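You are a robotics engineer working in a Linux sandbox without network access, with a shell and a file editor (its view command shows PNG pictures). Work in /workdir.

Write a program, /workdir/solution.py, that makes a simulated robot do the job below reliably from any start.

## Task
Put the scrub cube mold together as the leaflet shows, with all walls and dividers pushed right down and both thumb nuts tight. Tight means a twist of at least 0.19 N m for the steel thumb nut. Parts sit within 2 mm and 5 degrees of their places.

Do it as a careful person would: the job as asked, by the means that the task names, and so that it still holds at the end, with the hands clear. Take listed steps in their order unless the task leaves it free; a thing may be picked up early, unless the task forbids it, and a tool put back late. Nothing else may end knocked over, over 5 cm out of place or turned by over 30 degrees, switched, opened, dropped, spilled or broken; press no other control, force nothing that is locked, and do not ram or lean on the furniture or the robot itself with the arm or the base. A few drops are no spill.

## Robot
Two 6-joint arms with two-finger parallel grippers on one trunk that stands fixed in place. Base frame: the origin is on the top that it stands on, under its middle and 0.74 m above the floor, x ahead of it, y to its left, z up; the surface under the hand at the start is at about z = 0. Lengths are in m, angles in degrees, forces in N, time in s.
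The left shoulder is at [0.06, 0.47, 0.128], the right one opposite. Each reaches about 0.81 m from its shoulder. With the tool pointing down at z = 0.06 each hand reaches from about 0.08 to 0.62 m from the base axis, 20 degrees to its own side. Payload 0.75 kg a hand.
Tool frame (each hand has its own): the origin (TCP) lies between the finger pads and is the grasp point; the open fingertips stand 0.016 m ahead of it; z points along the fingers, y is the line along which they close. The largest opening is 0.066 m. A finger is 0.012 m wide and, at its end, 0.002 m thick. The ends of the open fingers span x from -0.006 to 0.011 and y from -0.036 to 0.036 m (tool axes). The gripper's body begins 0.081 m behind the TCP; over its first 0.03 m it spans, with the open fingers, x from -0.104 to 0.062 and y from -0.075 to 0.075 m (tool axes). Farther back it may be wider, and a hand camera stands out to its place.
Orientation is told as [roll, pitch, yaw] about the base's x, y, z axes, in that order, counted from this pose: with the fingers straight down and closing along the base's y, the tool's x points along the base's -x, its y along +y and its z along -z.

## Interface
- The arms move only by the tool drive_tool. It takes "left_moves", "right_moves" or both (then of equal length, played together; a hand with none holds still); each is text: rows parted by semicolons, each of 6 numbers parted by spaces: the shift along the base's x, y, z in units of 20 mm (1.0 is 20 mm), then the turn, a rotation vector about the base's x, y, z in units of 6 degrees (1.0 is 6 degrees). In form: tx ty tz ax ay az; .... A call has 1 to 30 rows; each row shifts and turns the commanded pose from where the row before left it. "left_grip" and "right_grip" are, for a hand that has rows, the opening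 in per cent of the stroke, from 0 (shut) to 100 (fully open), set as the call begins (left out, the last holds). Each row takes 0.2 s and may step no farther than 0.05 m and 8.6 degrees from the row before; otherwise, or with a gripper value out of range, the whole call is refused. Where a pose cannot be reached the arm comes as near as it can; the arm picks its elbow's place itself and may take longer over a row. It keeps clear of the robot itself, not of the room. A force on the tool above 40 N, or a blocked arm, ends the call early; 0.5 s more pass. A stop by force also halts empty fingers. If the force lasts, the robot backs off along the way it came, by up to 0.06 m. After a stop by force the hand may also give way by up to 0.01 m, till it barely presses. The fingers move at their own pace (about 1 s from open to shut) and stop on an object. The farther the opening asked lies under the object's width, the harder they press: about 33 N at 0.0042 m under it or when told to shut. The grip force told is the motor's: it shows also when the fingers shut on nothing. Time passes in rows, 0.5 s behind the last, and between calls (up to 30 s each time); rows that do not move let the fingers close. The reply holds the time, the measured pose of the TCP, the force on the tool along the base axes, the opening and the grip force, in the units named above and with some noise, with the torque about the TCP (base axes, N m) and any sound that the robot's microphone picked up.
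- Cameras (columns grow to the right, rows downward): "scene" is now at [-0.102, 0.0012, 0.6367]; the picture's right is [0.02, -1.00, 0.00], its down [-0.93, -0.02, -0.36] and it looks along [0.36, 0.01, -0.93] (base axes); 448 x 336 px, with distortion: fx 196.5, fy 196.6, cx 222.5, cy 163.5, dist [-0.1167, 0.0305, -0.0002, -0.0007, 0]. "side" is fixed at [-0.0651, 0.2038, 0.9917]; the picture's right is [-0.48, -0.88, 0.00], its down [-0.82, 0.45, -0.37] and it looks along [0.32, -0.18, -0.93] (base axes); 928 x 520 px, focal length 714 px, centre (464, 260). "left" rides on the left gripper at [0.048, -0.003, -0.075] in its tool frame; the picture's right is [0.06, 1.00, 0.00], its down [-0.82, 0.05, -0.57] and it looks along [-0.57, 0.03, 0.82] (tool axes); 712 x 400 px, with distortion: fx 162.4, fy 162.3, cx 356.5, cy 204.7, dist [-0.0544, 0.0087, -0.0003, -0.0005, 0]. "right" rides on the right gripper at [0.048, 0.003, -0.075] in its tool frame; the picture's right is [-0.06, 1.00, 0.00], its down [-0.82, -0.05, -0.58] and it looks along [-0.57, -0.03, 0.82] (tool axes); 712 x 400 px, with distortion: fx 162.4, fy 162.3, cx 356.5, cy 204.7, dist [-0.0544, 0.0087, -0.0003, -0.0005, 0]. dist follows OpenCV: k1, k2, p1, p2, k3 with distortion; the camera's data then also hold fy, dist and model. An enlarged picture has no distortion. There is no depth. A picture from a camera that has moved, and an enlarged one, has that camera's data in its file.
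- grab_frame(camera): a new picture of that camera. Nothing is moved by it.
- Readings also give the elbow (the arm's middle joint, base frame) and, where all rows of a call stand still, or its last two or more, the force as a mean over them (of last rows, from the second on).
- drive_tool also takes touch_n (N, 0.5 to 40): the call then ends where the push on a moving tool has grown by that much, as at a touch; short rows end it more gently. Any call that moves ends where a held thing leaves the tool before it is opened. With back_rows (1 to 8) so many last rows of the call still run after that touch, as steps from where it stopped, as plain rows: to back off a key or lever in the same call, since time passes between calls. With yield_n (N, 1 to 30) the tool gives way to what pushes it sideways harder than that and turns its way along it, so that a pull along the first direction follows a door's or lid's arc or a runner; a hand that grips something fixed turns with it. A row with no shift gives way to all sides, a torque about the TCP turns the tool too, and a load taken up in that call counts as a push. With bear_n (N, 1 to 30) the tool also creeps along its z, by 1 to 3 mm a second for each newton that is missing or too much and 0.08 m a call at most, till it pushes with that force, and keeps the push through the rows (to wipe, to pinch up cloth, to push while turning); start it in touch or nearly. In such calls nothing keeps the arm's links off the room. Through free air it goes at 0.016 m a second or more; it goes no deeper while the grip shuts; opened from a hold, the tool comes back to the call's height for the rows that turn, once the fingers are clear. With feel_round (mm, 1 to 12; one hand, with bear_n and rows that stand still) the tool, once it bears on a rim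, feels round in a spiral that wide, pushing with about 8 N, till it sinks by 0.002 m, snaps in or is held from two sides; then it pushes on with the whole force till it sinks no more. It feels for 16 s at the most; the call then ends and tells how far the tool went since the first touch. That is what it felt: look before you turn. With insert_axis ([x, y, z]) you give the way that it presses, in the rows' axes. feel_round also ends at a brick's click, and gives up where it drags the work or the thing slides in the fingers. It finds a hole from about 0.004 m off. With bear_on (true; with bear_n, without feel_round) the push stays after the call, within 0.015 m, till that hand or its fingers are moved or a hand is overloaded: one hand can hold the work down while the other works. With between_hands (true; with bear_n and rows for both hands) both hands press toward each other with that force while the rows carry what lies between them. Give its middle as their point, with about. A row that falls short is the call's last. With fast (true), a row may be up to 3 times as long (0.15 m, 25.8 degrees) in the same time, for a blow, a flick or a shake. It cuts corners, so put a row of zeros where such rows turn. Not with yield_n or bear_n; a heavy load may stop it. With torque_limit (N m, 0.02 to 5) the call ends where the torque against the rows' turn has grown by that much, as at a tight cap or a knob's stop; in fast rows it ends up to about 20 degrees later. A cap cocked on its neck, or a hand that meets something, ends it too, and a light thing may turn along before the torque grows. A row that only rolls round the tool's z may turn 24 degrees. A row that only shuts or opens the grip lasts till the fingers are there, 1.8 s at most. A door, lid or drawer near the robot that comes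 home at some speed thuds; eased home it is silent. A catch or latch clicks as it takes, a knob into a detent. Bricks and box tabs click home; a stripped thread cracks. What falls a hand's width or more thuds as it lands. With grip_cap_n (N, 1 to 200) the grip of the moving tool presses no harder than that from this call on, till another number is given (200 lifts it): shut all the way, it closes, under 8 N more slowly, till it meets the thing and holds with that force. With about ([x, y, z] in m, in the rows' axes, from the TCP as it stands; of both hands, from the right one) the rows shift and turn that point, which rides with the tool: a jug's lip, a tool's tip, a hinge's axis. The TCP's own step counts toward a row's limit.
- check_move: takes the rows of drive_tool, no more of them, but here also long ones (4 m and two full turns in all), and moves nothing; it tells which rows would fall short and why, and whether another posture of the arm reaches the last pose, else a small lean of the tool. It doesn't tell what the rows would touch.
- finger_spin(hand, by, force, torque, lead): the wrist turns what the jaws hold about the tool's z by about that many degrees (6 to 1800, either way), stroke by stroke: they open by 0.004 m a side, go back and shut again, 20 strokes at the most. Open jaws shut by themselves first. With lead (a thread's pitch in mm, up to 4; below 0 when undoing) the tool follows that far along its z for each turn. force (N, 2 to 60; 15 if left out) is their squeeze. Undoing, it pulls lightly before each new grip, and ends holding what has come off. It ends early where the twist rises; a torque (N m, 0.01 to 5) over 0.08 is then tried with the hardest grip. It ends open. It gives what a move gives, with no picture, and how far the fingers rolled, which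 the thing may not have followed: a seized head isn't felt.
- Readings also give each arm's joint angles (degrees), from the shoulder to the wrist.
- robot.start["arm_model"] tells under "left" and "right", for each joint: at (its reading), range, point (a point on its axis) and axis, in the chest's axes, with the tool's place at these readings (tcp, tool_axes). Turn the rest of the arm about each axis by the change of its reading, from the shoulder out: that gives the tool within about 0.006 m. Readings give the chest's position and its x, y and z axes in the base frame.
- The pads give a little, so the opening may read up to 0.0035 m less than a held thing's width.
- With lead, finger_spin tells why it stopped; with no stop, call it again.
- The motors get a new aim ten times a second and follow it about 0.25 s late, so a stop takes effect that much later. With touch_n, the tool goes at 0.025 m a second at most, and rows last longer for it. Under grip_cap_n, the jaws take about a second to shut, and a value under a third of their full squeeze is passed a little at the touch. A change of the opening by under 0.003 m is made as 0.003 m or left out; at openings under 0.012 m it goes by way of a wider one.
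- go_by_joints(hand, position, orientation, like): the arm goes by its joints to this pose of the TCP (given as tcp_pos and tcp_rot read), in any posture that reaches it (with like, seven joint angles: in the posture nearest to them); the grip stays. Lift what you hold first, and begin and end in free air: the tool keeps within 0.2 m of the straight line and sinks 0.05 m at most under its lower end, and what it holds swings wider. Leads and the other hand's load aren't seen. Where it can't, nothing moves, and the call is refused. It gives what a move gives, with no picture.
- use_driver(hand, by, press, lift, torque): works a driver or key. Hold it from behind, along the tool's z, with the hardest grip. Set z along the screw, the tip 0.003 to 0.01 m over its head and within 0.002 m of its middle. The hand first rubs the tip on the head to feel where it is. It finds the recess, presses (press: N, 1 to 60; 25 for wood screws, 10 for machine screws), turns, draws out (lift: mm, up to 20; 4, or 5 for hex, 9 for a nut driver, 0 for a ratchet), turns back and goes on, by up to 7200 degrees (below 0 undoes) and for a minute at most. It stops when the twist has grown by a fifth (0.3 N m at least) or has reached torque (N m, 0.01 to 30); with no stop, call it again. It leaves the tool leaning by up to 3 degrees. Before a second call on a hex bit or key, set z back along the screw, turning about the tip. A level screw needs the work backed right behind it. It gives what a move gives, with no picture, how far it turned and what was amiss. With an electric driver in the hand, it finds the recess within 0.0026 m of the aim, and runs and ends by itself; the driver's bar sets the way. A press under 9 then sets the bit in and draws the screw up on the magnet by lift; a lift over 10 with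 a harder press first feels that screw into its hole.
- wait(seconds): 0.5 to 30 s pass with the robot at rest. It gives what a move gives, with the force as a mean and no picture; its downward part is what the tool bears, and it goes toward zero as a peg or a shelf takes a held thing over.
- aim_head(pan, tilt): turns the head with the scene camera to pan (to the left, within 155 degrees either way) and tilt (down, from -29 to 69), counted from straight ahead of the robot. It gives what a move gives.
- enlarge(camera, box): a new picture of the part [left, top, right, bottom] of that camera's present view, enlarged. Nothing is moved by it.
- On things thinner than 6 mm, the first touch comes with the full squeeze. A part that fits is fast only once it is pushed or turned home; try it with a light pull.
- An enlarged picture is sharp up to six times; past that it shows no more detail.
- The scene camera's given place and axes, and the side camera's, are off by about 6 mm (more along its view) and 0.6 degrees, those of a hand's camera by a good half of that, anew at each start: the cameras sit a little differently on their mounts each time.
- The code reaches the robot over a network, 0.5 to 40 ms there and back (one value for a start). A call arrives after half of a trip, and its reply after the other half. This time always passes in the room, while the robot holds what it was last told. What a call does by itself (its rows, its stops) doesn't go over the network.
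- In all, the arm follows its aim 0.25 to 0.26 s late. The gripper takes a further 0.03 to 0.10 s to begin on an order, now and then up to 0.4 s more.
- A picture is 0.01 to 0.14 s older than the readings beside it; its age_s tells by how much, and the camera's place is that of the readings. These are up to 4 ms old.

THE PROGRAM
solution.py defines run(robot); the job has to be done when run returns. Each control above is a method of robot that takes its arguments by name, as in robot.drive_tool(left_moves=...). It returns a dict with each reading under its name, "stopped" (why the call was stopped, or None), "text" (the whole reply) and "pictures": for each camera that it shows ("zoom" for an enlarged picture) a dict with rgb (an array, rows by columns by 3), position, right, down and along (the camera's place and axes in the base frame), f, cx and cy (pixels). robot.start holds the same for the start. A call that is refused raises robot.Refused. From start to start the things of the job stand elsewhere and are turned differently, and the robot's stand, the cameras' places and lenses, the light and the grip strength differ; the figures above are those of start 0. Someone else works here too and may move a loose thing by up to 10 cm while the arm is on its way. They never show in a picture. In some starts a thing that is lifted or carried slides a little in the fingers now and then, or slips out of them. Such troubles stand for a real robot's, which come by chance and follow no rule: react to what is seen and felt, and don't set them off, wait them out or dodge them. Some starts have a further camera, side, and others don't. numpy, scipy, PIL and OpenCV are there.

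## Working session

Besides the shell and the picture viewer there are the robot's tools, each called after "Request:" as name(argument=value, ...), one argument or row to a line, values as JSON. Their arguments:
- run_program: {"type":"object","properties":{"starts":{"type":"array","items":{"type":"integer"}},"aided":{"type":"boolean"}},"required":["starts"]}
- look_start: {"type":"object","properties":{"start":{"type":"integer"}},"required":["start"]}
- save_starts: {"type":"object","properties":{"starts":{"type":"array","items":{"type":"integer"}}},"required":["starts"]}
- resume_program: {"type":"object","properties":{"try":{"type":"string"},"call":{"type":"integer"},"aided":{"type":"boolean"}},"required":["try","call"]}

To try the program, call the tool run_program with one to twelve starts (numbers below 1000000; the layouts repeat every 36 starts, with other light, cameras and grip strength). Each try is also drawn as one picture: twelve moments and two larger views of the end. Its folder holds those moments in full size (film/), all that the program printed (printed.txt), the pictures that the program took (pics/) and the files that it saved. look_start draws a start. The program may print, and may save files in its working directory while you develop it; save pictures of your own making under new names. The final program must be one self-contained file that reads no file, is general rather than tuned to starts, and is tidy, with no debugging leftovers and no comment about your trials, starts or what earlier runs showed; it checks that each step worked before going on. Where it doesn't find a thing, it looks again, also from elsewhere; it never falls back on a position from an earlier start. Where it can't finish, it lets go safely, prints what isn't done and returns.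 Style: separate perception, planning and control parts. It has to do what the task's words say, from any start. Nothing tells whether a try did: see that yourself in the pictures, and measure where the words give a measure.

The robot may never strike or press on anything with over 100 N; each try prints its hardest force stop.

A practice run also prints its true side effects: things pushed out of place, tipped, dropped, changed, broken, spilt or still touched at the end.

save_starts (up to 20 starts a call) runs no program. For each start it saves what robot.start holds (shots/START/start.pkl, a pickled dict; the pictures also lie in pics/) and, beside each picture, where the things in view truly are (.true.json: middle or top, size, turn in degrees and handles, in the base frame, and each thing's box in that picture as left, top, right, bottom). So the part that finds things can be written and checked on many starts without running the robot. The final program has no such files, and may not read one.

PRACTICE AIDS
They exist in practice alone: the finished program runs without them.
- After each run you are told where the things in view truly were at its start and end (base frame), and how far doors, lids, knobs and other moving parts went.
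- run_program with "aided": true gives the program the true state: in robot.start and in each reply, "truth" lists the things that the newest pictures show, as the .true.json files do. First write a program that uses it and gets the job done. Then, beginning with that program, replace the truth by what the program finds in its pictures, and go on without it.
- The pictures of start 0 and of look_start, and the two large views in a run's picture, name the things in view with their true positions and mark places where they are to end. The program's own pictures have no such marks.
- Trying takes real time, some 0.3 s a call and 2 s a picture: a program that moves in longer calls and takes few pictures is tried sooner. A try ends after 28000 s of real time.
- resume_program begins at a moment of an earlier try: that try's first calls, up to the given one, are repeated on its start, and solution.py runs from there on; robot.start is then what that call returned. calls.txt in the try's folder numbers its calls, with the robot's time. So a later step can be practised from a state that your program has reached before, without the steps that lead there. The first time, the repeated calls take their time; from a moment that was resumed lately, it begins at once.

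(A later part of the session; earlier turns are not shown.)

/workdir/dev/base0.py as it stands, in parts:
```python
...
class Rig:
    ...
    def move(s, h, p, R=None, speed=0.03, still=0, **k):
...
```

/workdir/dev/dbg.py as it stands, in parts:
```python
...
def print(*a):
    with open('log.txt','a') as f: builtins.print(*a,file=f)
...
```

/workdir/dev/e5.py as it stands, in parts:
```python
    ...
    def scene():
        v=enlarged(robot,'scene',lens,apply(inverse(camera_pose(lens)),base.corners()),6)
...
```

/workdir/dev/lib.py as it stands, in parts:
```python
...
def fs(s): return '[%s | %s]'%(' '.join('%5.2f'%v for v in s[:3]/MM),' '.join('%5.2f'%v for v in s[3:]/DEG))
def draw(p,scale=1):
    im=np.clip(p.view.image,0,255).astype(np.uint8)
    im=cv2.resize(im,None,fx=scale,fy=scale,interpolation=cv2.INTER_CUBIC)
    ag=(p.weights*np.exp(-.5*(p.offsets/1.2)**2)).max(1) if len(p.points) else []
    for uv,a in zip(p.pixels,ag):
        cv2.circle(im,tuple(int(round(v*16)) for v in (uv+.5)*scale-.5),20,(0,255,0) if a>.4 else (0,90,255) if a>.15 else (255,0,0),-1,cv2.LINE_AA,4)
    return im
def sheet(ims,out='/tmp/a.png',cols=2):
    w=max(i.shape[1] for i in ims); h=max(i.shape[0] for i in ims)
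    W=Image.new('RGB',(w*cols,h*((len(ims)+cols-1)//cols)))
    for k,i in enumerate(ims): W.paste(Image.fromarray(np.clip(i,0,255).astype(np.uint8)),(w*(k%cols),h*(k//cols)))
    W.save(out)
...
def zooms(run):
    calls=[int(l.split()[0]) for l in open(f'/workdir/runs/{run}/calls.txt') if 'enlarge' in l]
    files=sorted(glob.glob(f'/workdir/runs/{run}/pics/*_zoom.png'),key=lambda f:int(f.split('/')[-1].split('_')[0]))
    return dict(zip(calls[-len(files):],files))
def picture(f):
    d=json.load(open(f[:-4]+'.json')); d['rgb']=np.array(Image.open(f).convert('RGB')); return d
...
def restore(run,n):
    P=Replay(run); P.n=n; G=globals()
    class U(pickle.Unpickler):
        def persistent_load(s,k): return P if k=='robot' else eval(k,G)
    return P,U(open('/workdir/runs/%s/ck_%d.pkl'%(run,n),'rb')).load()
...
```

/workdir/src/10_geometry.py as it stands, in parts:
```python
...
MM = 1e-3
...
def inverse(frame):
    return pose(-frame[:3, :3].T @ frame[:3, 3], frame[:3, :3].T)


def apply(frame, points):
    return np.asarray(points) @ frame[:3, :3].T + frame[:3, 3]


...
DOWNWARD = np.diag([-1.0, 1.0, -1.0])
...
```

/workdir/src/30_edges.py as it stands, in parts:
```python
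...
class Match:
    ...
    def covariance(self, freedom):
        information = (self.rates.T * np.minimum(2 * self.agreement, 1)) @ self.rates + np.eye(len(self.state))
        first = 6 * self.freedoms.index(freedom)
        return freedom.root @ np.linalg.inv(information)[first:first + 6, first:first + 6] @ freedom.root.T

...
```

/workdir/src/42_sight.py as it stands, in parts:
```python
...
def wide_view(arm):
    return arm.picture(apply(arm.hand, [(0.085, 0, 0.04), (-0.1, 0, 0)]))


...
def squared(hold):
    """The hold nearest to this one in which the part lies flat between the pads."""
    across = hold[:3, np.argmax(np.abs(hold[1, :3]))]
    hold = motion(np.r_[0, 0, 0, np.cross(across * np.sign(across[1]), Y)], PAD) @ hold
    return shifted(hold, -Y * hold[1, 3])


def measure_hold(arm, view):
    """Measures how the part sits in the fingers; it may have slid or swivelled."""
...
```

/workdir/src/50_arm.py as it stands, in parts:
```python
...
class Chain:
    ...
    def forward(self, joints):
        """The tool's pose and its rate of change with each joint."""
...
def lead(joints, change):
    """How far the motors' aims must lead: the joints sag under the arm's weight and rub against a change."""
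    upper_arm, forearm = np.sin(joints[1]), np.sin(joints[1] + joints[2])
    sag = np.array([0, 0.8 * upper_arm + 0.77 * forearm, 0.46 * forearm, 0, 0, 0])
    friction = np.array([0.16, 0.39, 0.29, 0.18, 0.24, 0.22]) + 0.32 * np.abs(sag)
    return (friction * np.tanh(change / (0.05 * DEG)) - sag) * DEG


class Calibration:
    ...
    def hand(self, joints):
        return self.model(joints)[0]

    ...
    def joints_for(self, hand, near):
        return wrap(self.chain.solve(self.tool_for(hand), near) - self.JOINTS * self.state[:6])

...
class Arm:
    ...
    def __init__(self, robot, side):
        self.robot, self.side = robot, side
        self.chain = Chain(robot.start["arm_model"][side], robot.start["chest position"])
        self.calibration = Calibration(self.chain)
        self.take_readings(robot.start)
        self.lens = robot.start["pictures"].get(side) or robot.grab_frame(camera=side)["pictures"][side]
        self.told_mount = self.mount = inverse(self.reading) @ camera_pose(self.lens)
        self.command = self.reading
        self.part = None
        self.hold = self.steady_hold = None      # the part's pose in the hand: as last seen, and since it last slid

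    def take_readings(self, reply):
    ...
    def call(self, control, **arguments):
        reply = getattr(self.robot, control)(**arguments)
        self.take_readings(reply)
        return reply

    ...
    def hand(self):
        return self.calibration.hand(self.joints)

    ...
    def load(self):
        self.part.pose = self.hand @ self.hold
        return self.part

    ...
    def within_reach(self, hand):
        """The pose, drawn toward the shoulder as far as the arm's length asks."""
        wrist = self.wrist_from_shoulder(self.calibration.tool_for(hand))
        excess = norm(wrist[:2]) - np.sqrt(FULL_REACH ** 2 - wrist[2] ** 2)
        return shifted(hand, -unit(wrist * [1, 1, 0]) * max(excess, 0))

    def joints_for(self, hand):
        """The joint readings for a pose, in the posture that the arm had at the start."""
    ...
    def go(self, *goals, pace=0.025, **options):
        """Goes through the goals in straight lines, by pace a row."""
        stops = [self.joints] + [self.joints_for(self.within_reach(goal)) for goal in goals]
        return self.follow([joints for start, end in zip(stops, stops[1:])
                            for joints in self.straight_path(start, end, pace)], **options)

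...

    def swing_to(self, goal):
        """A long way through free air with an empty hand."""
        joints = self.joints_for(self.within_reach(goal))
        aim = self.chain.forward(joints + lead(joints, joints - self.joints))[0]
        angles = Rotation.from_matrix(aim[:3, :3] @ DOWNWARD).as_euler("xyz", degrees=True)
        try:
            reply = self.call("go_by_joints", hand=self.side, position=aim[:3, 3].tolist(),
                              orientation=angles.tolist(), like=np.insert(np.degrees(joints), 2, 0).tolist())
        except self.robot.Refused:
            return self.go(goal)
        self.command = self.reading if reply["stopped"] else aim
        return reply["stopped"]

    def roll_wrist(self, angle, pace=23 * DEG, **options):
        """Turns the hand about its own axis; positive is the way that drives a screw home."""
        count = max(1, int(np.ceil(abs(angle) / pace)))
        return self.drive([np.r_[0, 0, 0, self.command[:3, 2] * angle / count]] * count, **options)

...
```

```bash
cd /workdir && grep -n -A40 "checkpoint 434" runs/019_start3/log.txt | cut -c1-170; cat dev/lib.py; ls runs/019_start3 | head -50
```

```text
154:== checkpoint 434 lower t=428
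155-    lowe 0 [ 0.21 -0.32 33.58 | -0.10 -1.07  0.04] c438 F3,8,2.6 #0 0.93 #73 0.92
156-    lowe 0 [ 0.05  0.86 32.13 | -0.00 -0.29  0.41] c441 F2,2,6.6 #0 0.91 #0 0.92
157-  #74 hold  [-0.17 -0.71  2.32 |  9.91  0.13  0.26] 0.83 0.95 78
158-    lowe 0 [-1.62  0.68 22.32 | -0.31  8.75  0.33] c443 F1,2,6.0 #74 0.95 #0 0.91
159-  #75 hold  [-0.14 -0.78  2.67 |  6.59  0.25  0.18] 0.81 0.89 86
160-    lowe 0 [ 0.29  0.74 21.92 | -0.24  6.75  0.32] c445 F-8,-23,5.4 #75 0.89 #0 0.92
161-  #76 hold  [-0.14  1.39  0.67 |  7.21  0.05  0.24] 0.88 0.96 78
162-    lowe 1 [-1.94  1.02 25.80 |  0.45  7.43  0.12] c450 F-0,0,7.0 #76 0.96 #0 0.92
163-  #77 hold  [-0.12  0.68  0.88 |  7.48  0.08 -0.25] 0.76 0.98 69
164-  #78 mold FAILED [ 0.00  0.00  0.00 |  0.00  0.00  0.00] 0.26 0.51 344
165-TROUBLE the mold is not where it was
166-== checkpoint 455 trouble t=443
import glob,pickle,json,time,sys
for _f in sorted(glob.glob('/workdir/src/[1-9]*.py')): exec(compile(open(_f).read(),_f,'exec'))
from PIL import Image
np.set_printoptions(precision=2,suppress=True,linewidth=200)
SH={'long mold wall':LONG_WALL,'short mold wall':SHORT_WALL,'long divider':LONG_DIVIDER,'short divider':SHORT_DIVIDER,'steel thumb nut':NUT,'mold base':BASE,'mold parts board':BOARD}
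def truth(s):
    T={}
    for f in glob.glob(f'/workdir/shots/{s%36}/pics/*.true.json'):
        for t in json.load(open(f))['things']: T[(t['name'],tuple(t['centre']))]=t
    out=[]
    for k in sorted(T):
        t=T[k]
        if t['name'] not in SH: continue
        c=list(t['centre']); sh=SH[t['name']]
        if sh in (BASE,BOARD): c[2]=0.009
        b=Body(sh,flat_pose(*c,t['yaw']*DEG)); b.tilt=t['tilt']; out.append(b)
    return out
def fs(s): return '[%s | %s]'%(' '.join('%5.2f'%v for v in s[:3]/MM),' '.join('%5.2f'%v for v in s[3:]/DEG))
def draw(p,scale=1):
    im=np.clip(p.view.image,0,255).astype(np.uint8)
    im=cv2.resize(im,None,fx=scale,fy=scale,interpolation=cv2.INTER_CUBIC)
    ag=(p.weights*np.exp(-.5*(p.offsets/1.2)**2)).max(1) if len(p.points) else []
    for uv,a in zip(p.pixels,ag):
        cv2.circle(im,tuple(int(round(v*16)) for v in (uv+.5)*scale-.5),20,(0,255,0) if a>.4 else (0,90,255) if a>.15 else (255,0,0),-1,cv2.LINE_AA,4)
    return im
def sheet(ims,out='/tmp/a.png',cols=2):
    w=max(i.shape[1] for i in ims); h=max(i.shape[0] for i in ims)
    W=Image.new('RGB',(w*cols,h*((len(ims)+cols-1)//cols)))
    for k,i in enumerate(ims): W.paste(Image.fromarray(np.clip(i,0,255).astype(np.uint8)),(w*(k%cols),h*(k//cols)))
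    W.save(out)
def tcp(r,h):
    return pose(r[h+'_tcp_pos'],Rotation.from_euler('xyz',r[h+'_tcp_rot'],degrees=True).as_matrix()@np.diag([-1.,1,-1]))
def looks(path):
    L=pickle.load(open(path,'rb')); last=None
    for n,k,r,c in L:
        if 'left_tcp_pos' in r: last=r
        if n=='enlarge': yield k['camera'],r['pictures']['zoom'],last,c
def zooms(run):
    calls=[int(l.split()[0]) for l in open(f'/workdir/runs/{run}/calls.txt') if 'enlarge' in l]
    files=sorted(glob.glob(f'/workdir/runs/{run}/pics/*_zoom.png'),key=lambda f:int(f.split('/')[-1].split('_')[0]))
    return dict(zip(calls[-len(files):],files))
def picture(f):
    d=json.load(open(f[:-4]+'.json')); d['rgb']=np.array(Image.open(f).convert('RGB')); return d
class Replay:
    def __init__(s,run): s.z=zooms(run); s.n=0
    def enlarge(s,**k): return {'pictures':{'zoom':picture(s.z[s.n])}}
def restore(run,n):
    P=Replay(run); P.n=n; G=globals()
    class U(pickle.Unpickler):
        def persistent_load(s,k): return P if k=='robot' else eval(k,G)
    return P,U(open('/workdir/runs/%s/ck_%d.pkl'%(run,n),'rb')).load()
def cks(run): return [(int(l.split()[2]),l.split()[3]) for l in open(f'/workdir/runs/{run}/log.txt') if l.startswith('== checkpoint')]
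calls.txt
ck_121.pkl
ck_136.pkl
ck_155.pkl
ck_172.pkl
ck_195.pkl
ck_210.pkl
ck_216.pkl
ck_287.pkl
ck_302.pkl
ck_311.pkl
ck_387.pkl
ck_403.pkl
ck_419.pkl
ck_43.pkl
ck_434.pkl
ck_455.pkl
ck_58.pkl
ck_79.pkl
ck_98.pkl
film
film.png
log.txt
m001_part.jpg
m002_part.jpg
m003_part.jpg
m004_hold.jpg
m005_mold.jpg
m006_play.jpg
m007_part.jpg
m008_part.jpg
m009_part.jpg
m010_part.jpg
m011_part.jpg
m012_hold.jpg
m013_mold.jpg
m014_play.jpg
m015_part.jpg
m016_part.jpg
m017_part.jpg
m018_hold.jpg
m019_mold.jpg
m020_hold.jpg
m021_mold.jpg
m022_play.jpg
m023_part.jpg
m024_part.jpg
m025_part.jpg
m026_part.jpg
m027_hold.jpg
```

```bash
cd /workdir && sed -n 1,175p runs/019_start3/log.txt | cut -c1-150
```

```text
fingers True [-1.87 -1.92  2.01 |  0.03 -0.02  0.05]
True [ 1.66 -6.32  0.05 | -1.38  0.02  3.28] [ 1.12  2.22 -16.92 | -1.80  0.52 -0.19]
True [ 1.85  0.67 -0.07 | -0.28 -0.14  0.06] [-0.49 -2.24 -8.09 | -1.18  0.25  0.14]
True [ 0.24  0.63 -0.10 | -0.07  0.07  0.04] [-0.93 -1.41 -8.52 | -1.09  0.44  0.27]
True [ 0.14  0.28  0.07 | -0.07  0.07  0.00] [-0.27 -0.10 -22.12 | -2.26  1.03 -0.03]
fingers True [ 1.13  2.37  0.41 | -0.11  0.05  0.10]
True [ 1.82  3.97  0.60 |  1.01  0.40  1.45] [ 0.28 -1.13 -8.91 |  1.00  0.93 -0.05]
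True [-0.24  0.19 -0.30 | -0.15  0.01 -0.03] [ 1.02  1.82 -2.13 |  0.59  0.25  0.02]
True [-0.36 -0.38  0.15 | -0.03  0.04  0.01] [-2.18  2.33 -6.77 |  0.84  0.35 -0.24]
True [-0.19 -0.19  0.10 |  0.10  0.06 -0.01] [-0.81  0.23 -12.45 |  1.62  1.01  0.11]
== checkpoint 43 long wall t=36
MOVE long wall left 1 cost 0.1 lean 0
    carr   [ 1.66  0.63 71.04 |  0.31 -0.44 -0.13] c56 F-4,11,-4.7 #0 0.99 #0 1.00
    carr   [ 0.52  0.47 57.72 |  0.17  0.01 -0.20] c58 F0,-1,3.0 #0 0.99 #0 1.00
  hold [ 0.99 -0.09 -2.50 |  0.23  0.05 -0.04] w 0.0236 stretch 0.445 [ 71.  12.  97.   0.  71. -21.]
== checkpoint 58 lower t=53
    lowe 0 [ 0.79  0.13 48.25 |  0.06 -0.18 -0.15] c63 F0,-2,4.5 #0 0.98 #0 1.00
    lowe 0 [ 0.70  0.33 35.89 | -0.05  0.01  0.14] c66 F1,-1,2.9 #0 0.97 #0 1.00
    lowe 0 [ 0.68  0.47 25.32 | -0.13  0.19  0.10] c68 F1,-3,3.5 #4 0.99 #0 1.00
    lowe 0 [ 0.71  0.55 12.59 | -0.01 -0.03  0.10] c70 F0,-2,4.1 #0 0.99 #5 1.00
    lowe 0 [ 0.67  0.56  0.59 |  0.01  0.18  0.01] c73 F-0,-1,5.4 #0 0.97 #0 1.00
  lowered t=62
    run1   [-0.00  0.00  0.00 | -0.00  0.00  0.00] c79 F-5,11,-2.5 #0 0.97 #0 0.94
  PLAY #6 0.91 [ 0.14  0.08 -0.00 | -0.00 -0.00  0.02]
== checkpoint 79 long wall t=67
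MOVE long wall left 0 cost 0.1 lean 0
    carr   [-1.23 -2.02 73.11 | -0.27  0.04 -0.16] c96 F-8,11,-4.0 #0 0.96 #0 0.95
    carr   [-0.75 -0.31 59.26 | -0.12  0.18  0.21] c98 F-0,-1,3.1 #0 0.95 #0 0.94
  hold [ 0.05 -0.05 -0.36 | -0.31  0.34  0.21] w 0.0236 stretch 0.524 [ 58.  28.  71.   1.  80. -33.]
== checkpoint 98 lower t=80
    lowe 0 [-0.29  0.33 49.57 |  0.07 -0.11  0.02] c103 F-0,-0,2.4 #12 0.97 #0 0.93
    lowe 0 [-0.69 -0.13 41.53 |  0.04 -0.21  0.06] c105 F1,-1,4.3 #0 0.98 #13 0.93
    lowe 0 [-0.41 -0.60 36.05 | -0.00 -0.01  0.14] c108 F-2,3,1.3 #0 0.99 #0 0.92
    lowe 0 [-0.14 -0.74 23.97 | -0.03 -0.14  0.15] c110 F1,-1,2.6 #0 0.97 #0 0.90
    lowe 0 [-0.16 -0.91 12.94 | -0.07 -0.11  0.20] c112 F2,-2,3.5 #0 0.96 #0 0.90
    lowe 0 [-0.38 -0.64  0.92 |  0.08  0.14 -0.00] c115 F1,-2,3.5 #0 0.96 #0 0.93
  lowered t=91
    run1   [-0.00  0.00  0.00 |  0.00  0.00  0.00] c121 F1,-1,-6.4 #0 0.96 #0 0.90
  PLAY #14 0.90 0.91 [-0.01  0.08  0.00 | -0.00 -0.00  0.01]
== checkpoint 121 short wall t=96
MOVE short wall left 1 cost 0.1 lean 0
    carr   [ 1.02  1.77 70.33 |  0.15 -1.40 -0.27] c134 F-4,9,-2.8 #0 0.98 #19 0.97
    carr   [ 1.18  0.67 43.35 |  0.14 -1.15  0.13] c136 F1,-1,4.4 #0 0.94 #0 0.95
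  hold [-0.58 -0.15 -0.20 | -0.05 -0.26 -0.15] w 0.0109 stretch 0.413 [ 59.   7. 105.  -1.  66.  58.]
== checkpoint 136 lower t=109
    lowe 0 [ 0.07  0.12 32.92 | -0.09 -1.80  0.19] c140 F0,-1,4.3 #0 0.97 #0 0.98
    lowe 0 [-0.17  0.25 22.51 |  0.05 -0.79 -0.06] c142 F0,1,2.8 #0 0.98 #0 0.95
    lowe 0 [ 0.22 -0.51 10.97 | -0.19  0.19 -0.40] c144 F0,-2,4.4 #0 0.98 #0 0.97
    lowe 0 [ 0.21  0.05  2.22 |  0.30  0.02  0.10] c146 F-0,-2,3.7 #20 0.99 #0 0.96
    lowe 0 [-0.74 -0.12  0.45 | -0.26  0.13  0.17] c149 F-1,-0,15.7 #0 0.98 #21 0.95
  lowered t=117
    run1   [ 0.07 -0.10  0.00 | -0.00 -0.00  0.09] c155 F-6,10,-3.4 #0 0.98 #0 0.93
  PLAY #22 0.96 0.93 0.90 [-0.40  0.08  0.00 | -0.01  0.01  0.15]
== checkpoint 155 short wall t=122
MOVE short wall left 0 cost 0.2 lean 0
    carr   [-0.52 -1.51 70.92 | -0.30  1.74 -0.01] c170 F-5,13,-3.8 #0 0.98 #0 0.97
    carr   [ 0.84 -0.11 43.04 | -0.13  1.41  0.07] c172 F1,-4,3.8 #0 0.98 #0 0.97
  hold [ 0.74 -0.14  0.78 | -0.10  0.44 -0.23] w 0.0109 stretch 0.537 [68. 32. 66. -1. 80. 67.]
== checkpoint 172 lower t=136
    lowe 0 [ 0.40 -0.48 33.91 |  0.19  1.45  0.23] c175 F0,-3,3.5 #0 0.98 #0 0.96
    lowe 0 [ 0.43 -0.21 30.54 |  0.29  1.52 -0.00] c178 F-1,3,1.1 #27 0.96 #0 0.95
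    lowe 0 [ 0.52  0.06 20.46 |  0.27 -0.35  0.38] c180 F-5,10,-0.3 #0 0.97 #28 0.95
    lowe 0 [ 0.16  0.05 10.75 |  0.21  0.04  0.06] c182 F1,-2,4.1 #0 0.96 #0 0.94
    lowe 0 [ 0.45 -0.26  2.08 |  0.09  0.11  0.03] c184 F-0,-2,4.8 #0 0.98 #0 0.93
    lowe 0 [-0.03  0.07 -0.17 |  0.42 -0.12  0.16] c189 F3,-7,12.7 #0 0.98 #0 0.93
  lowered t=147
    run1   [ 0.09  0.02  0.00 | -0.00 -0.00  0.18] c195 F8,-12,0.1 #0 0.98 #0 0.92
  PLAY #29 0.97 0.95 0.87 0.94 [ 0.09 -0.01  0.00 | -0.01  0.01  0.11]
== checkpoint 195 thumb nut t=152
MOVE thumb nut left 1 cost 0.1 lean 0
    carr   [-0.47 -1.53 33.55 | -0.36  0.04 -4.56] c208 F4,-8,-2.9 #33 0.95 #0 0.93
    carr   [-1.44 -0.18 19.54 |  0.01  0.35  0.27] c210 F0,-1,4.1 #0 0.96 #34 0.94
  hold [-1.16  0.07 -0.05 |  0.15  0.14 44.99] w 0.0241 stretch 0.434 [ 71.  11. 100.  -0.  68. -50.]
== checkpoint 210 lower t=166
    lowe 0 [-0.38 -0.14  9.05 | -0.12 -0.01 -0.07] c213 F0,-2,4.6 #0 0.98 #0 0.93
    lowe 0 [ 0.23  0.09  5.64 | -0.01  0.15  0.06] c216 F-1,-2,14.4 #0 0.97 #0 0.93
  lowered t=170
== checkpoint 216 tighten t=170
    nut_   [ 0.39  0.51  5.60 |  0.08  0.18 -0.15] c219 F0,2,-2.1 #0 0.97 #0 0.92
      hand [-0.07 -0.14 15.33] [ 0.19 -0.56] base [256.43  75.04   9.59] -90.0
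    nut_   [-0.02  0.02  5.91 | -0.22  0.01  0.23] c226 F-2,2,-1.0 #0 0.97 #0 0.92
      hand [-0.14  0.86 14.54] [0.22 0.11] base [256.4   74.8    9.64] -90.3
    nut_   [-0.15  0.00  5.50 | -0.23  0.01 -0.09] c233 F0,-1,-1.1 #0 0.97 #0 0.92
      hand [-1.01  2.08 15.62] [0.17 0.42] base [256.45  74.63   9.67] -90.2
    nut_   [ 0.00  0.06  4.89 | -0.08  0.20 -0.02] c241 F0,2,-2.5 #0 0.97 #38 0.95
      hand [ 0.46 -0.55 16.07] [ 0.14 -0.36] base [256.38  74.49   9.49] -90.1
    nut_   [ 0.28  0.10  3.66 | -0.28  0.18 -0.09] c248 F1,-4,-0.2 #0 0.97 #0 0.92
      hand [-0.95  0.96 15.77] [-0.02  0.09] base [256.57  74.66   9.67] -90.1
    nut_   [ 0.28  0.28  2.87 |  0.05  0.06  0.14] c255 F-2,6,-2.0 #0 0.97 #0 0.94
      hand [-0.37  0.79 15.84] [-0.04  0.01] base [256.42  74.73   9.63] -90.2
    nut_   [-0.17 -0.17  1.97 | -0.10  0.25  0.00] c262 F0,-1,-0.3 #0 0.97 #0 0.95
      hand [-0.58  0.47 15.81] [-0.07 -0.16] base [256.58  74.31   9.61] -90.2
   STOP 266 drive_tool stopped in row 12 (left hand): the torque grew by the amount asked; the commanded pose is now the measured one
    nut_   [ 0.51  0.09  1.00 | -0.18  0.18  0.03] c269 F2,-5,-3.6 #0 0.97 #0 0.92
      hand [ 0.46 -0.28 16.41] [-0.01 -0.13] base [256.9   74.56   9.79] -90.2
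    nut_   [-0.20 -0.12  0.29 | -0.13  0.25  0.01] c283 F3,-10,-3.7 #0 0.97 #0 0.94
      hand [-2.47 -3.05 19.19] [-0.07 -0.52] base [256.95  74.34   9.64] -90.2
  TIGHT [0.18 0.23 0.33] base [256.95  74.34   9.64] -90.2
    run1   [-0.00 -0.00  0.00 | -0.00  0.00 -0.00] c287 F-5,10,-3.5 #0 0.97 #45 0.95
  PLAY #46 0.97 0.91 0.94 0.95 0.94 [ 0.00  0.13 -0.00 | -0.00 -0.00  0.00]
== checkpoint 287 thumb nut t=269
MOVE thumb nut left 0 cost 0.1 lean 0
  #49 part  [ 0.13  0.13 -0.37 |  0.25 -0.12  0.01] 0.76 0.76 54
    carr   [-0.13  1.05 33.15 |  0.24  0.10  1.69] c300 F9,-14,-0.8 #0 1.00 #0 0.94
    carr   [-0.19  0.50 20.14 |  0.08  0.08  0.14] c302 F1,-0,3.7 #50 0.99 #0 0.94
  hold [ 0.15  0.03 -0.22 | -0.05  0.24 -30.00] w 0.0249 stretch 0.520 [  58.   28.   73.    0.   78. -154.]
== checkpoint 302 lower t=280
    lowe 0 [-0.81 -0.20  9.22 |  0.05  0.29 -0.04] c306 F1,-3,2.7 #0 0.99 #0 0.93
    lowe 0 [-0.43 -0.63  5.52 |  0.01  0.01  0.25] c311 F2,-3,12.8 #0 0.98 #0 0.93
  lowered t=286
== checkpoint 311 tighten t=286
    nut_   [-0.14 -0.66  5.05 | -0.05 -0.05 -0.08] c314 F-1,0,-0.2 #0 0.98 #0 0.97
      hand [-0.71  0.24 15.58] [-0.22 -0.01] base [256.81  74.45   9.77] -90.0
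    nut_   [-0.23 -0.01  6.16 |  0.18  0.22  0.11] c321 F0,1,0.3 #0 0.98 #52 0.97
      hand [-0.48 -0.24 15.02] [ 0.21 -0.21] base [256.83  74.54   9.73] -90.2
    nut_   [-0.07  0.23  6.01 |  0.06  0.14  0.09] c328 F2,-2,-1.1 #0 0.98 #0 0.97
      hand [-0.23  0.04 17.13] [ 0.17 -0.11] base [256.79  74.77   9.53] -90.2
    nut_   [-0.29  0.23  4.90 |  0.06  0.31 -0.10] c336 F4,-6,0.7 #0 0.98 #0 0.96
      hand [ 0.25 -0.51 16.1 ] [ 0.31 -0.11] base [256.56  74.45   9.75] -90.1
    nut_   [-0.06  0.14  4.27 |  0.01  0.30 -0.10] c344 F0,-1,-0.9 #0 0.98 #0 0.97
      hand [-0.54  0.43 17.1 ] [0.12 0.06] base [256.5   74.31   9.7 ] -90.0
    nut_   [ 0.31  0.04  3.24 | -0.02  0.26  0.03] c352 F-4,5,-3.2 #0 0.98 #0 0.97
      hand [-1.    1.22 14.36] [0.16 0.25] base [256.76  74.59   9.82] -90.1
    nut_   [ 0.01  0.49  2.46 |  0.10  0.16  0.07] c361 F-4,7,-3.4 #0 0.98 #0 0.96
      hand [-0.11  0.29 17.19] [ 0.14 -0.08] base [256.52  74.86   9.76] -90.1
   STOP 366 drive_tool stopped in row 13 (left hand): the torque grew by the amount asked; the commanded pose is now the measured one
    nut_   [ 0.01  0.23  1.51 | -0.14  0.15  0.08] c369 F1,-3,-5.1 #0 0.98 #59 0.95
      hand [ 1.03 -0.51 19.05] [-0.05 -0.17] base [256.62  74.89   9.54] -90.2
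    nut_   [-0.30  0.16  0.34 | -0.15  0.08  0.05] c383 F7,-13,0.5 #0 0.98 #0 0.97
      hand [-3.01 -3.14 20.8 ] [ 0.09 -0.44] base [256.55  74.83   9.39] -90.3
  TIGHT [0.3  0.16 0.3 ] base [256.55  74.83   9.39] -90.3
    run1   [ 0.00 -0.00  0.00 | -0.00  0.00  0.00] c387 F6,-13,1.7 #0 0.98 #0 0.94
  PLAY #62 0.95 0.91 0.93 0.99 0.92 0.95 [-0.10  0.07  0.00 | -0.00 -0.00 -0.00]
== checkpoint 387 long divider t=388
MOVE long divider right 1 cost 1.3 lean 10
  #63 part  [-2.54 -1.87 -0.71 |  0.02 -0.27  0.00] 0.95 102
    carr   [ 0.15 -2.59 70.00 |  0.28 -1.24  0.24] c401 F-7,-16,-3.9 #0 0.93 #0 0.93
    carr   [ 0.52 -0.70 41.68 | -0.19 -1.26  0.24] c403 F1,4,3.0 #0 0.97 #0 0.92
  hold [ 0.08 -0.07 -1.79 |  0.04  0.28  0.23] w 0.0019 stretch 0.558 [ 71.  37.  57.   4.  76. 163.]
== checkpoint 403 lower t=404
    lowe 0 [ 0.21  0.01 32.82 |  0.10 -1.21  0.10] c406 F2,3,2.4 #66 0.99 #0 0.91
    lowe 0 [ 0.38 -0.06 18.94 | -0.18 -0.23  0.07] c408 F6,19,-0.6 #0 0.96 #67 0.92
    lowe 0 [ 0.57  0.02  8.13 | -0.12 -0.06  0.00] c410 F0,1,4.9 #0 0.95 #0 0.92
    lowe 0 [-0.63  0.35  0.23 |  0.02  0.23  0.24] c413 F0,0,6.9 #0 0.95 #0 0.92
  lowered t=410
    run1   [ 0.11  0.33 -0.00 |  0.00 -0.00 -0.03] c419 F1,3,-5.4 #0 0.95 #0 0.91
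  PLAY #68 0.94 0.94 0.96 0.98 0.90 0.92 0.84 [-0.05  0.04  0.00 |  0.00 -0.00 -0.04]
== checkpoint 419 long divider t=415
MOVE long divider right 0 cost 1.6 lean 15
  #69 part  [-2.60 -1.08 -0.96 | -0.13 -0.42  0.05] 0.99 103
    carr   [ 1.30 -3.83 70.75 |  0.13 -1.24  0.30] c432 F-6,-14,-4.9 #0 0.89 #0 0.95
    carr   [ 1.14  0.41 44.61 |  0.01 -1.14  0.23] c434 F1,1,3.8 #72 0.95 #0 0.93
  hold [ 2.25 -0.06 -1.93 | -0.02  0.37  0.22] w 0.0019 stretch 0.553 [ 66.  36.  59.   7.  70. 158.]
== checkpoint 434 lower t=428
    lowe 0 [ 0.21 -0.32 33.58 | -0.10 -1.07  0.04] c438 F3,8,2.6 #0 0.93 #73 0.92
    lowe 0 [ 0.05  0.86 32.13 | -0.00 -0.29  0.41] c441 F2,2,6.6 #0 0.91 #0 0.92
  #74 hold  [-0.17 -0.71  2.32 |  9.91  0.13  0.26] 0.83 0.95 78
    lowe 0 [-1.62  0.68 22.32 | -0.31  8.75  0.33] c443 F1,2,6.0 #74 0.95 #0 0.91
  #75 hold  [-0.14 -0.78  2.67 |  6.59  0.25  0.18] 0.81 0.89 86
    lowe 0 [ 0.29  0.74 21.92 | -0.24  6.75  0.32] c445 F-8,-23,5.4 #75 0.89 #0 0.92
  #76 hold  [-0.14  1.39  0.67 |  7.21  0.05  0.24] 0.88 0.96 78
    lowe 1 [-1.94  1.02 25.80 |  0.45  7.43  0.12] c450 F-0,0,7.0 #76 0.96 #0 0.92
  #77 hold  [-0.12  0.68  0.88 |  7.48  0.08 -0.25] 0.76 0.98 69
  #78 mold FAILED [ 0.00  0.00  0.00 |  0.00  0.00  0.00] 0.26 0.51 344
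TROUBLE the mold is not where it was
== checkpoint 455 trouble t=443
```

```bash
cd /workdir && cat dev/mont.py dev/p2.py; python3 - <<'E'
exec(open('/workdir/dev/lib.py').read())
z=zooms('019_start3')
sheet([picture(z[n])['rgb'] for n in (434,438,441,443)],'/tmp/a.png')
E
```

```text
import sys
from PIL import Image
out=sys.argv[1]; cols=int(sys.argv[2]); fs=sys.argv[3:]
ims=[Image.open(f).convert('RGB') for f in fs]
w=max(i.width for i in ims); h=max(i.height for i in ims)
W=Image.new('RGB',(w*cols,h*((len(ims)+cols-1)//cols)))
for k,i in enumerate(ims): W.paste(i,(w*(k%cols),h*(k//cols)))
W.save(out)
from lib import *
import lib
run,n=sys.argv[1],int(sys.argv[2])
P,((kit,arms),w)=restore(run,n); a=w.arm; a.steady_hold=squared(inverse(w.move.grip)); ims=[]
M=[]; me=lib.match_edges
def me2(*x,**k): m=me(*x,**k); M.append(m); return m
lib.match_edges=me2
for c in [k for k in P.z if k>=n][:int(sys.argv[3])][::int(sys.argv[4]) if len(sys.argv)>4 else 1]:
    P.n=c; v=wide_view(a); M.clear(); ok=measure_hold(a,v); h=[round(m.support,2) for m in M]; m=max(M,key=lambda m:m.support); ims.append(draw(m.probes[0],2)[:,600:840]); M.clear(); measure_mold(a,kit,v)
    print(c,'hold',fs(step_between(inverse(w.move.grip),a.hold)),h,m.count,'%.1f'%m.state[-1],'off',fs(w.offset()),[round(m.support,2) for m in M])
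sheet(ims[:6],cols=6)
```

View /tmp/a.png

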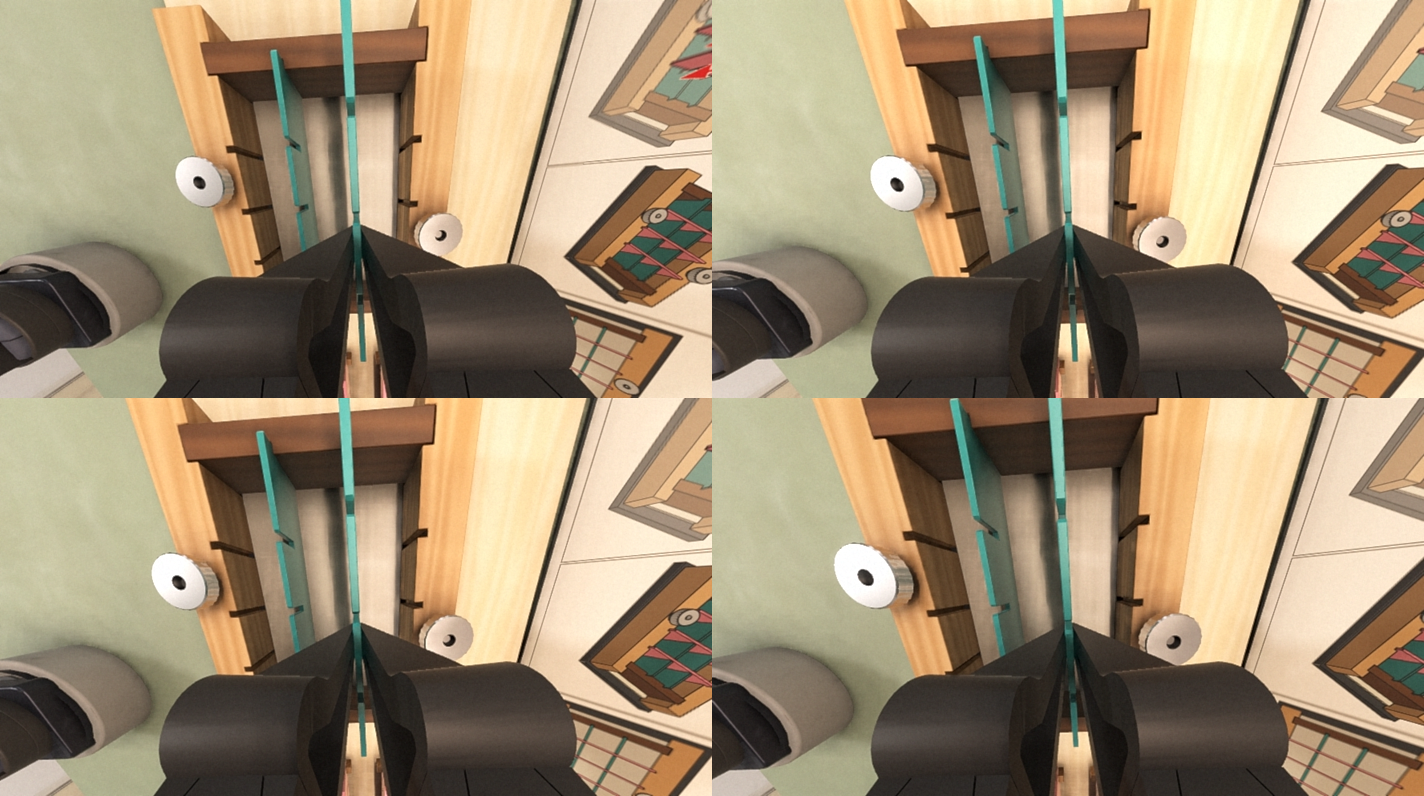

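```bash
cd /workdir && python3 - <<'E'
exec(open('/workdir/dev/lib.py').read())
z=zooms('019_start3')
ims=[cv2.resize(picture(z[n])['rgb'][200:398,310:410],None,fx=3.5,fy=3.5,interpolation=cv2.INTER_CUBIC) for n in (434,438,441,443)]
sheet(ims,'/tmp/a.png',4)
E
cd dev && python3 p2.py 019_start3 434 6; python3 p2.py 019_start3 403 6
```

```text
434 hold [ 2.14 -0.06 -1.94 | -0.02  0.46  0.22] [0.9, 0.95] 83 -0.1 off [ 1.22  0.41 44.59 |  0.00 -1.06  0.23] [0.93]
438 hold [ 2.14 -0.05 -1.97 | -0.08  0.47  0.24] [0.92, 0.92] 83 -0.1 off [ 0.26 -0.32 33.58 | -0.10 -0.99  0.04] [0.92]
441 hold [ 2.22 -0.11 -1.85 |  0.15  0.93 -0.12] [0.88, 0.91] 80 -0.1 off [ 0.01  0.87 31.74 |  0.02 -0.49  0.41] [0.92]
443 hold [ 2.99 -0.17 -4.16 |  0.22 10.18 -0.25] [0.83, 0.95] 78 -0.1 off [-1.62  0.68 22.33 | -0.31  8.75  0.33] [0.91]
445 hold [ 2.69 -0.15 -5.68 |  0.28 17.50 -0.13] [0.81, 0.91] 84 0.1 off [-0.33  0.72 20.77 | -0.23  7.47  0.31] [0.92]
450 hold [ 3.96 -0.15 -7.80 |  0.13 24.24 -0.19] [0.87, 0.97] 78 -0.3 off [-2.18  1.01 26.02 |  0.43  7.68  0.13] [0.92]
403 hold [-0.07 -0.07 -1.19 |  0.01 -0.01  0.22] [0.95, 0.96] 75 -0.2 off [ 0.68 -0.69 41.07 | -0.17 -1.56  0.25] [0.92]
406 hold [-0.04 -0.06 -0.99 | -0.01 -0.08  0.20] [0.95, 0.96] 75 -0.2 off [ 0.33  0.02 32.11 |  0.10 -1.52  0.11] [0.91]
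408 hold [-0.06 -0.12 -1.12 |  0.15  0.04  0.24] [0.94, 0.96] 76 0.0 off [ 0.48 -0.07 18.31 | -0.17 -0.49  0.07] [0.92]
410 hold [-0.04 -0.11 -1.10 |  0.17  0.03  0.21] [0.93, 0.96] 76 0.1 off [ 0.69  0.01  7.47 | -0.12 -0.36  0.01] [0.92]
413 hold [-0.10 -0.15 -1.15 |  0.18  0.11  0.18] [0.93, 0.95] 74 0.2 off [-0.51  0.35 -0.46 |  0.04 -0.09  0.23] [0.92]
419 hold [-0.10 -0.15 -1.15 |  0.18  0.11  0.18] [0.03, 0.04, 0.02, 0.05, 0.02, 0.04] 79 0.1 off [14.02 19.18 78.02 |  0.05 -0.83  0.02] [0.89]
```

```bash
cd /workdir && python3 - <<'E'
exec(open('/workdir/dev/lib.py').read())
z=zooms('019_start3')
ims=[cv2.resize(picture(z[n])['rgb'][200:398,310:410],None,fx=3.5,fy=3.5,interpolation=cv2.INTER_CUBIC) for n in (434,438,441,443)]
sheet(ims,'/tmp/a.png',4)
E
```

```text
(no output)
```

View /tmp/a.png

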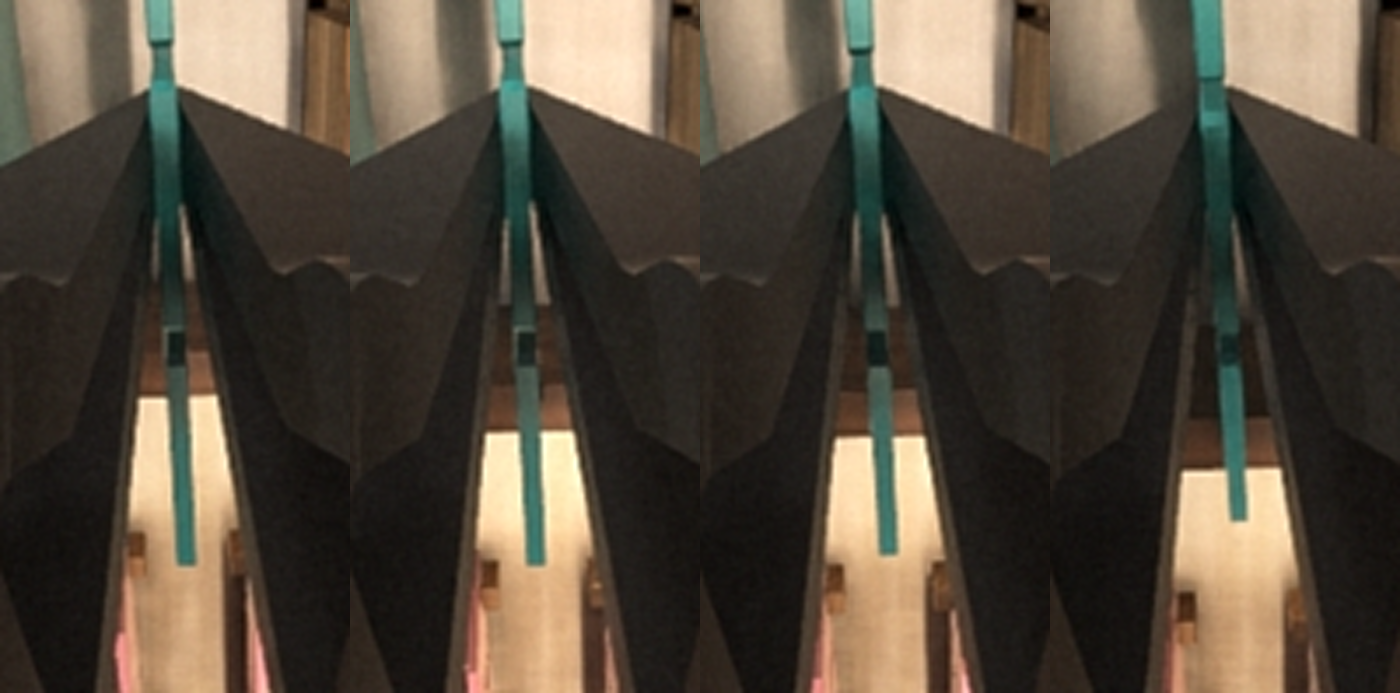

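```bash
cd /workdir && python3 - <<'E'
import re
p='src/50_arm.py'; s=open(p).read()
s=s.replace('''                self.command = self.reading
                return stopped
''','''                self.command = self.reading
                self.swing(self.joints)
                return stopped
''')
a=s.index('    def swing_to(self, goal):'); b=s.index('    def roll_wrist')
s=s[:a]+'''    def swing(self, joints):
        """Has the robot take the joints there itself, which also sets its commanded pose afresh."""
        aim = self.chain.forward(joints + lead(joints, joints - self.joints))[0]
        angles = Rotation.from_matrix(aim[:3, :3] @ DOWNWARD).as_euler("xyz", degrees=True)
        try:
            reply = self.call("go_by_joints", hand=self.side, position=aim[:3, 3].tolist(),
                              orientation=angles.tolist(), like=np.insert(np.degrees(joints), 2, 0).tolist())
        except self.robot.Refused:
            return False
        self.command = self.reading if reply["stopped"] else aim
        return not reply["stopped"]

    def swing_to(self, goal):
        """A long way through free air with an empty hand."""
        if not self.swing(self.joints_for(self.within_reach(goal))):
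            self.go(goal)

'''+s[b:]
open(p,'w').write(s)
E
python3 -c "
import json,glob
f=glob.glob('/workdir/shots/23/pics/*scene.true.json')[0]
for t in json.load(open(f))['things']: print(t)
" | cut -c1-260; sed -n 1,30p dev/e13.py | cut -c1-220
```

```text
{'name': 'long mold wall', 'centre': [0.382, 0.307, 0.029], 'size': [0.188, 0.024, 0.04], 'yaw': -90.0, 'tilt': 0, 'foot_top_z': [0.009, 0.049], 'box': [124, 98, 187, 123]}
{'name': 'short mold wall', 'centre': [0.278, 0.283, 0.027], 'size': [0.111, 0.012, 0.036], 'yaw': -81.0, 'tilt': 0, 'foot_top_z': [0.009, 0.045], 'box': [131, 135, 173, 146]}
{'name': 'long divider', 'centre': [0.341, -0.15, 0.031], 'size': [0.144, 0.003, 0.044], 'yaw': -90.0, 'tilt': 2, 'foot_top_z': [0.009, 0.053], 'box': [281, 136, 336, 154]}
{'name': 'long mold wall', 'centre': [0.32, 0.307, 0.029], 'size': [0.188, 0.024, 0.04], 'yaw': -90.0, 'tilt': 0, 'foot_top_z': [0.009, 0.049], 'box': [116, 114, 182, 140]}
{'name': 'short mold wall', 'centre': [0.12, 0.328, 0.011], 'size': [0.111, 0.012, 0.036], 'yaw': -122.0, 'tilt': 96, 'foot_top_z': [0.0, 0.022], 'box': [101, 172, 138, 210]}
{'name': 'long divider', 'centre': [0.386, -0.15, 0.031], 'size': [0.144, 0.003, 0.044], 'yaw': -90.0, 'tilt': 2, 'foot_top_z': [0.009, 0.053], 'box': [282, 124, 335, 141]}
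{'name': 'short divider', 'centre': [0.208, -0.15, 0.031], 'size': [0.111, 0.003, 0.044], 'yaw': -90.0, 'tilt': 3, 'foot_top_z': [0.009, 0.053], 'box': [283, 180, 330, 196]}
{'name': 'short divider', 'centre': [0.253, -0.15, 0.031], 'size': [0.111, 0.003, 0.044], 'yaw': -90.0, 'tilt': 3, 'foot_top_z': [0.009, 0.053], 'box': [284, 165, 330, 181]}
{'name': 'short divider', 'centre': [0.296, -0.15, 0.031], 'size': [0.111, 0.003, 0.044], 'yaw': -90.0, 'tilt': 3, 'foot_top_z': [0.009, 0.053], 'box': [286, 151, 330, 166]}
{'name': 'steel thumb nut', 'centre': [0.384, 0.04, 0.017], 'size': [0.026, 0.026, 0.016], 'yaw': 0.0, 'tilt': 0, 'foot_top_z': [0.009, 0.025], 'box': [238, 120, 248, 130]}
{'name': 'steel thumb nut', 'centre': [0.394, 0.155, 0.017], 'size': [0.026, 0.026, 0.016], 'yaw': 72.0, 'tilt': 0, 'foot_top_z': [0.009, 0.025], 'box': [201, 112, 210, 121]}
{'name': 'mold base', 'centre': [0.257, 0.075, 0.043], 'size': [0.2, 0.16, 0.068], 'yaw': -90.0, 'tilt': 0, 'foot_top_z': [0.009, 0.077], 'box': [180, 129, 263, 194]}
{'name': 'mold leaflet', 'centre': [0.52, 0.075, 0.133], 'size': [0.42, 0.193, 0.265], 'yaw': -90.0, 'tilt': 0, 'foot_top_z': [0.0, 0.265], 'box': [167, 1, 314, 127]}
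{'name': 'mold parts board', 'centre': [0.287, 0.075, 0.011], 'size': [0.68, 0.27, 0.021], 'yaw': -90.0, 'tilt': 0, 'foot_top_z': [0.0, 0.021], 'box': [96, 111, 347, 220]}
def park(a):
    s=1 if a.side=='left' else -1
    if a.hand[2,3]<0.12: a.go(a.within_reach(shifted(a.hand,Z*(0.14-a.hand[2,3]))))
    a.swing_to(downward([0.28,0.5 if s>0 else -0.36,0.22],-s*10*DEG))
def run(robot):
    global STATE
    P,STATE=restore(robot,'019_start1',CK); kit,arms=STATE; a=arms[0]
    nut=[p for p in kit.placed if p.shape is NUT][0]; seat=kit.placed.pop(nut); kit.loose.append(nut)
    w=Worker(Move(STEPS[2],nut,0,a,None,seat),kit)
    for z in (13.5,9.5):
      for x in (0,-2,2,-4,4,-6,6):
        w.open_fingers(); w.go(downward(nut.centre+Z*0.035,150*DEG)); w.nut_height()
        rim=apply(nut.pose,Z*0.002); g=downward(rim,150*DEG)@pose(-np.array([x,0,z])*MM)
        w.line_up(g); w.nut_height(); h0=apply(inverse(a.hand),apply(nut.pose,Z*0.002))/MM
        a.set_fingers(0); w0=a.opening; start=a.hand; T=[]; st=None
        for ang in np.arange(3,22,2)*DEG:
            st=a.go(shifted(motion(np.r_[0,0,0,-Z*ang],nut.centre)@start,-Z*MM)); T.append(a.torque[2])
            if st: break
        try: w.nut_height()
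        except Trouble: pass
        print('RES',x,z,h0,w0,a.opening,np.array(T),apply(inverse(a.hand),apply(nut.pose,Z*0.002))/MM)
CK=287
```

```bash
cd /workdir/dev && cat > p3.py <<'E'
from lib import *
import lib
run,n,c=sys.argv[1],int(sys.argv[2]),int(sys.argv[3])
P,((kit,arms),w)=restore(run,n); a=w.arm; a.steady_hold=squared(inverse(w.move.grip))
M=[]; me=lib.match_edges
def me2(*x,**k): m=me(*x,**k); M.append(m); return m
lib.match_edges=me2
P.n=c; v=wide_view(a); measure_hold(a,v); m=max(M,key=lambda m:m.support); p=m.probes[0]
loc=apply(inverse(a.part.pose),p.points)/MM
for i in np.argsort(p.pixels[:,1]):
    if abs(p.normals[i,1])>0.7: print(loc[i].round(1),p.pixels[i].round(1),p.on_outline[i],(p.offsets[i]*p.normals[i,1])[:3],p.weights[i][:3])
print(fs(np.sqrt(np.diag(m.covariance(m.freedoms[0])))))
im=draw(p,5); sheet([im[0:670,1600:1950],im[660:1330,1600:1950],im[1320:1990,1600:1950]],cols=3)
E
python3 p3.py 019_start3 434 438
```

```text
[-37.9   1.   22. ] [352.9  95.6] False [ 0.65 -3.65  0.  ] [0.77 0.   0.  ]
[-37.9   0.   22. ] [349.7  95.8] False [ 0.64 -2.95  0.  ] [0.81 0.   0.  ]
[-37.9  -1.   22. ] [346.6  96. ] False [0.79 0.   0.  ] [0.79 0.   0.  ]
[-36.9   1.   20. ] [353.2 102.2] False [-0.26  0.    0.  ] [0.64 0.   0.  ]
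[-36.9   0.   20. ] [350.1 102.4] False [-0.13  0.    0.  ] [0.76 0.   0.  ]
[-36.9  -1.   20. ] [347.1 102.6] False [-0.26  4.82  0.  ] [0.68 0.09 0.  ]
[-32.1   1.   22. ] [353.9 117.6] False [-1.69  0.    0.  ] [0.79 0.   0.  ]
[-32.1   0.   22. ] [350.8 117.8] False [-1.35  0.    0.  ] [0.81 0.   0.  ]
[-32.1  -1.   22. ] [347.8 118. ] False [-1.38  5.32  0.  ] [0.79 0.01 0.  ]
[-2.9  0.8 22. ] [357.3 210.1] False [ 0.56  3.18 -5.07] [0.8  0.78 0.23]
[-2.9 -0.7 22. ] [353.4 210.4] False [ 0.52  3.21 -5.05] [0.79 0.78 0.2 ]
[ 1.9  0.8 -0. ] [357.7 216.5] False [-3.07  5.43  0.  ] [0.76 0.39 0.  ]
[ 1.9 -0.7 -0. ] [354.6 216.7] False [-3.06  0.    0.  ] [0.78 0.   0.  ]
[ 1.9  0.8 20. ] [357.9 222.2] False [ 1.99  0.16 -2.82] [0.67 0.45 0.11]
[ 1.9 -0.7 20. ] [354.1 222.4] False [-0.08  2.56  0.  ] [0.48 0.44 0.  ]
[ 2.9  0.8 22. ] [358.  225.6] False [-1.3  -3.64  0.  ] [0.62 0.41 0.  ]
[ 2.9 -0.7 22. ] [354.2 225.8] False [-0.9  -3.32  0.  ] [0.59 0.46 0.  ]
[32.1  0.8 22. ] [361.  292.2] True [ 2.37 -0.19  0.  ] [0.75 0.59 0.  ]
[32.1 -0.7 22. ] [357.7 292.4] True [ 2.49 -0.22  0.  ] [0.75 0.66 0.  ]
[36.9  0.8 20. ] [361.4 299.4] False [-4.82  4.85  0.25] [0.73 0.7  0.22]
[36.9 -0.7 20. ] [358.1 299.6] False [-4.71  4.75  0.31] [0.78 0.68 0.02]
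[37.9  0.8 22. ] [361.6 303.6] False [ 0.62 -3.92  0.  ] [0.7  0.23 0.  ]
[37.9 -0.7 22. ] [358.2 303.7] False [0.49 0.   0.  ] [0.67 0.   0.  ]
[72.   0.8 22. ] [364.2 361.4] True [-0.19 -4.76  4.97] [0.97 0.05 0.  ]
[72.  -0.7 22. ] [361.3 361.4] True [-0.24  4.98  0.  ] [0.97 0.   0.  ]
[ 0.12  0.08  0.22 |  0.39  0.47  0.08]
```

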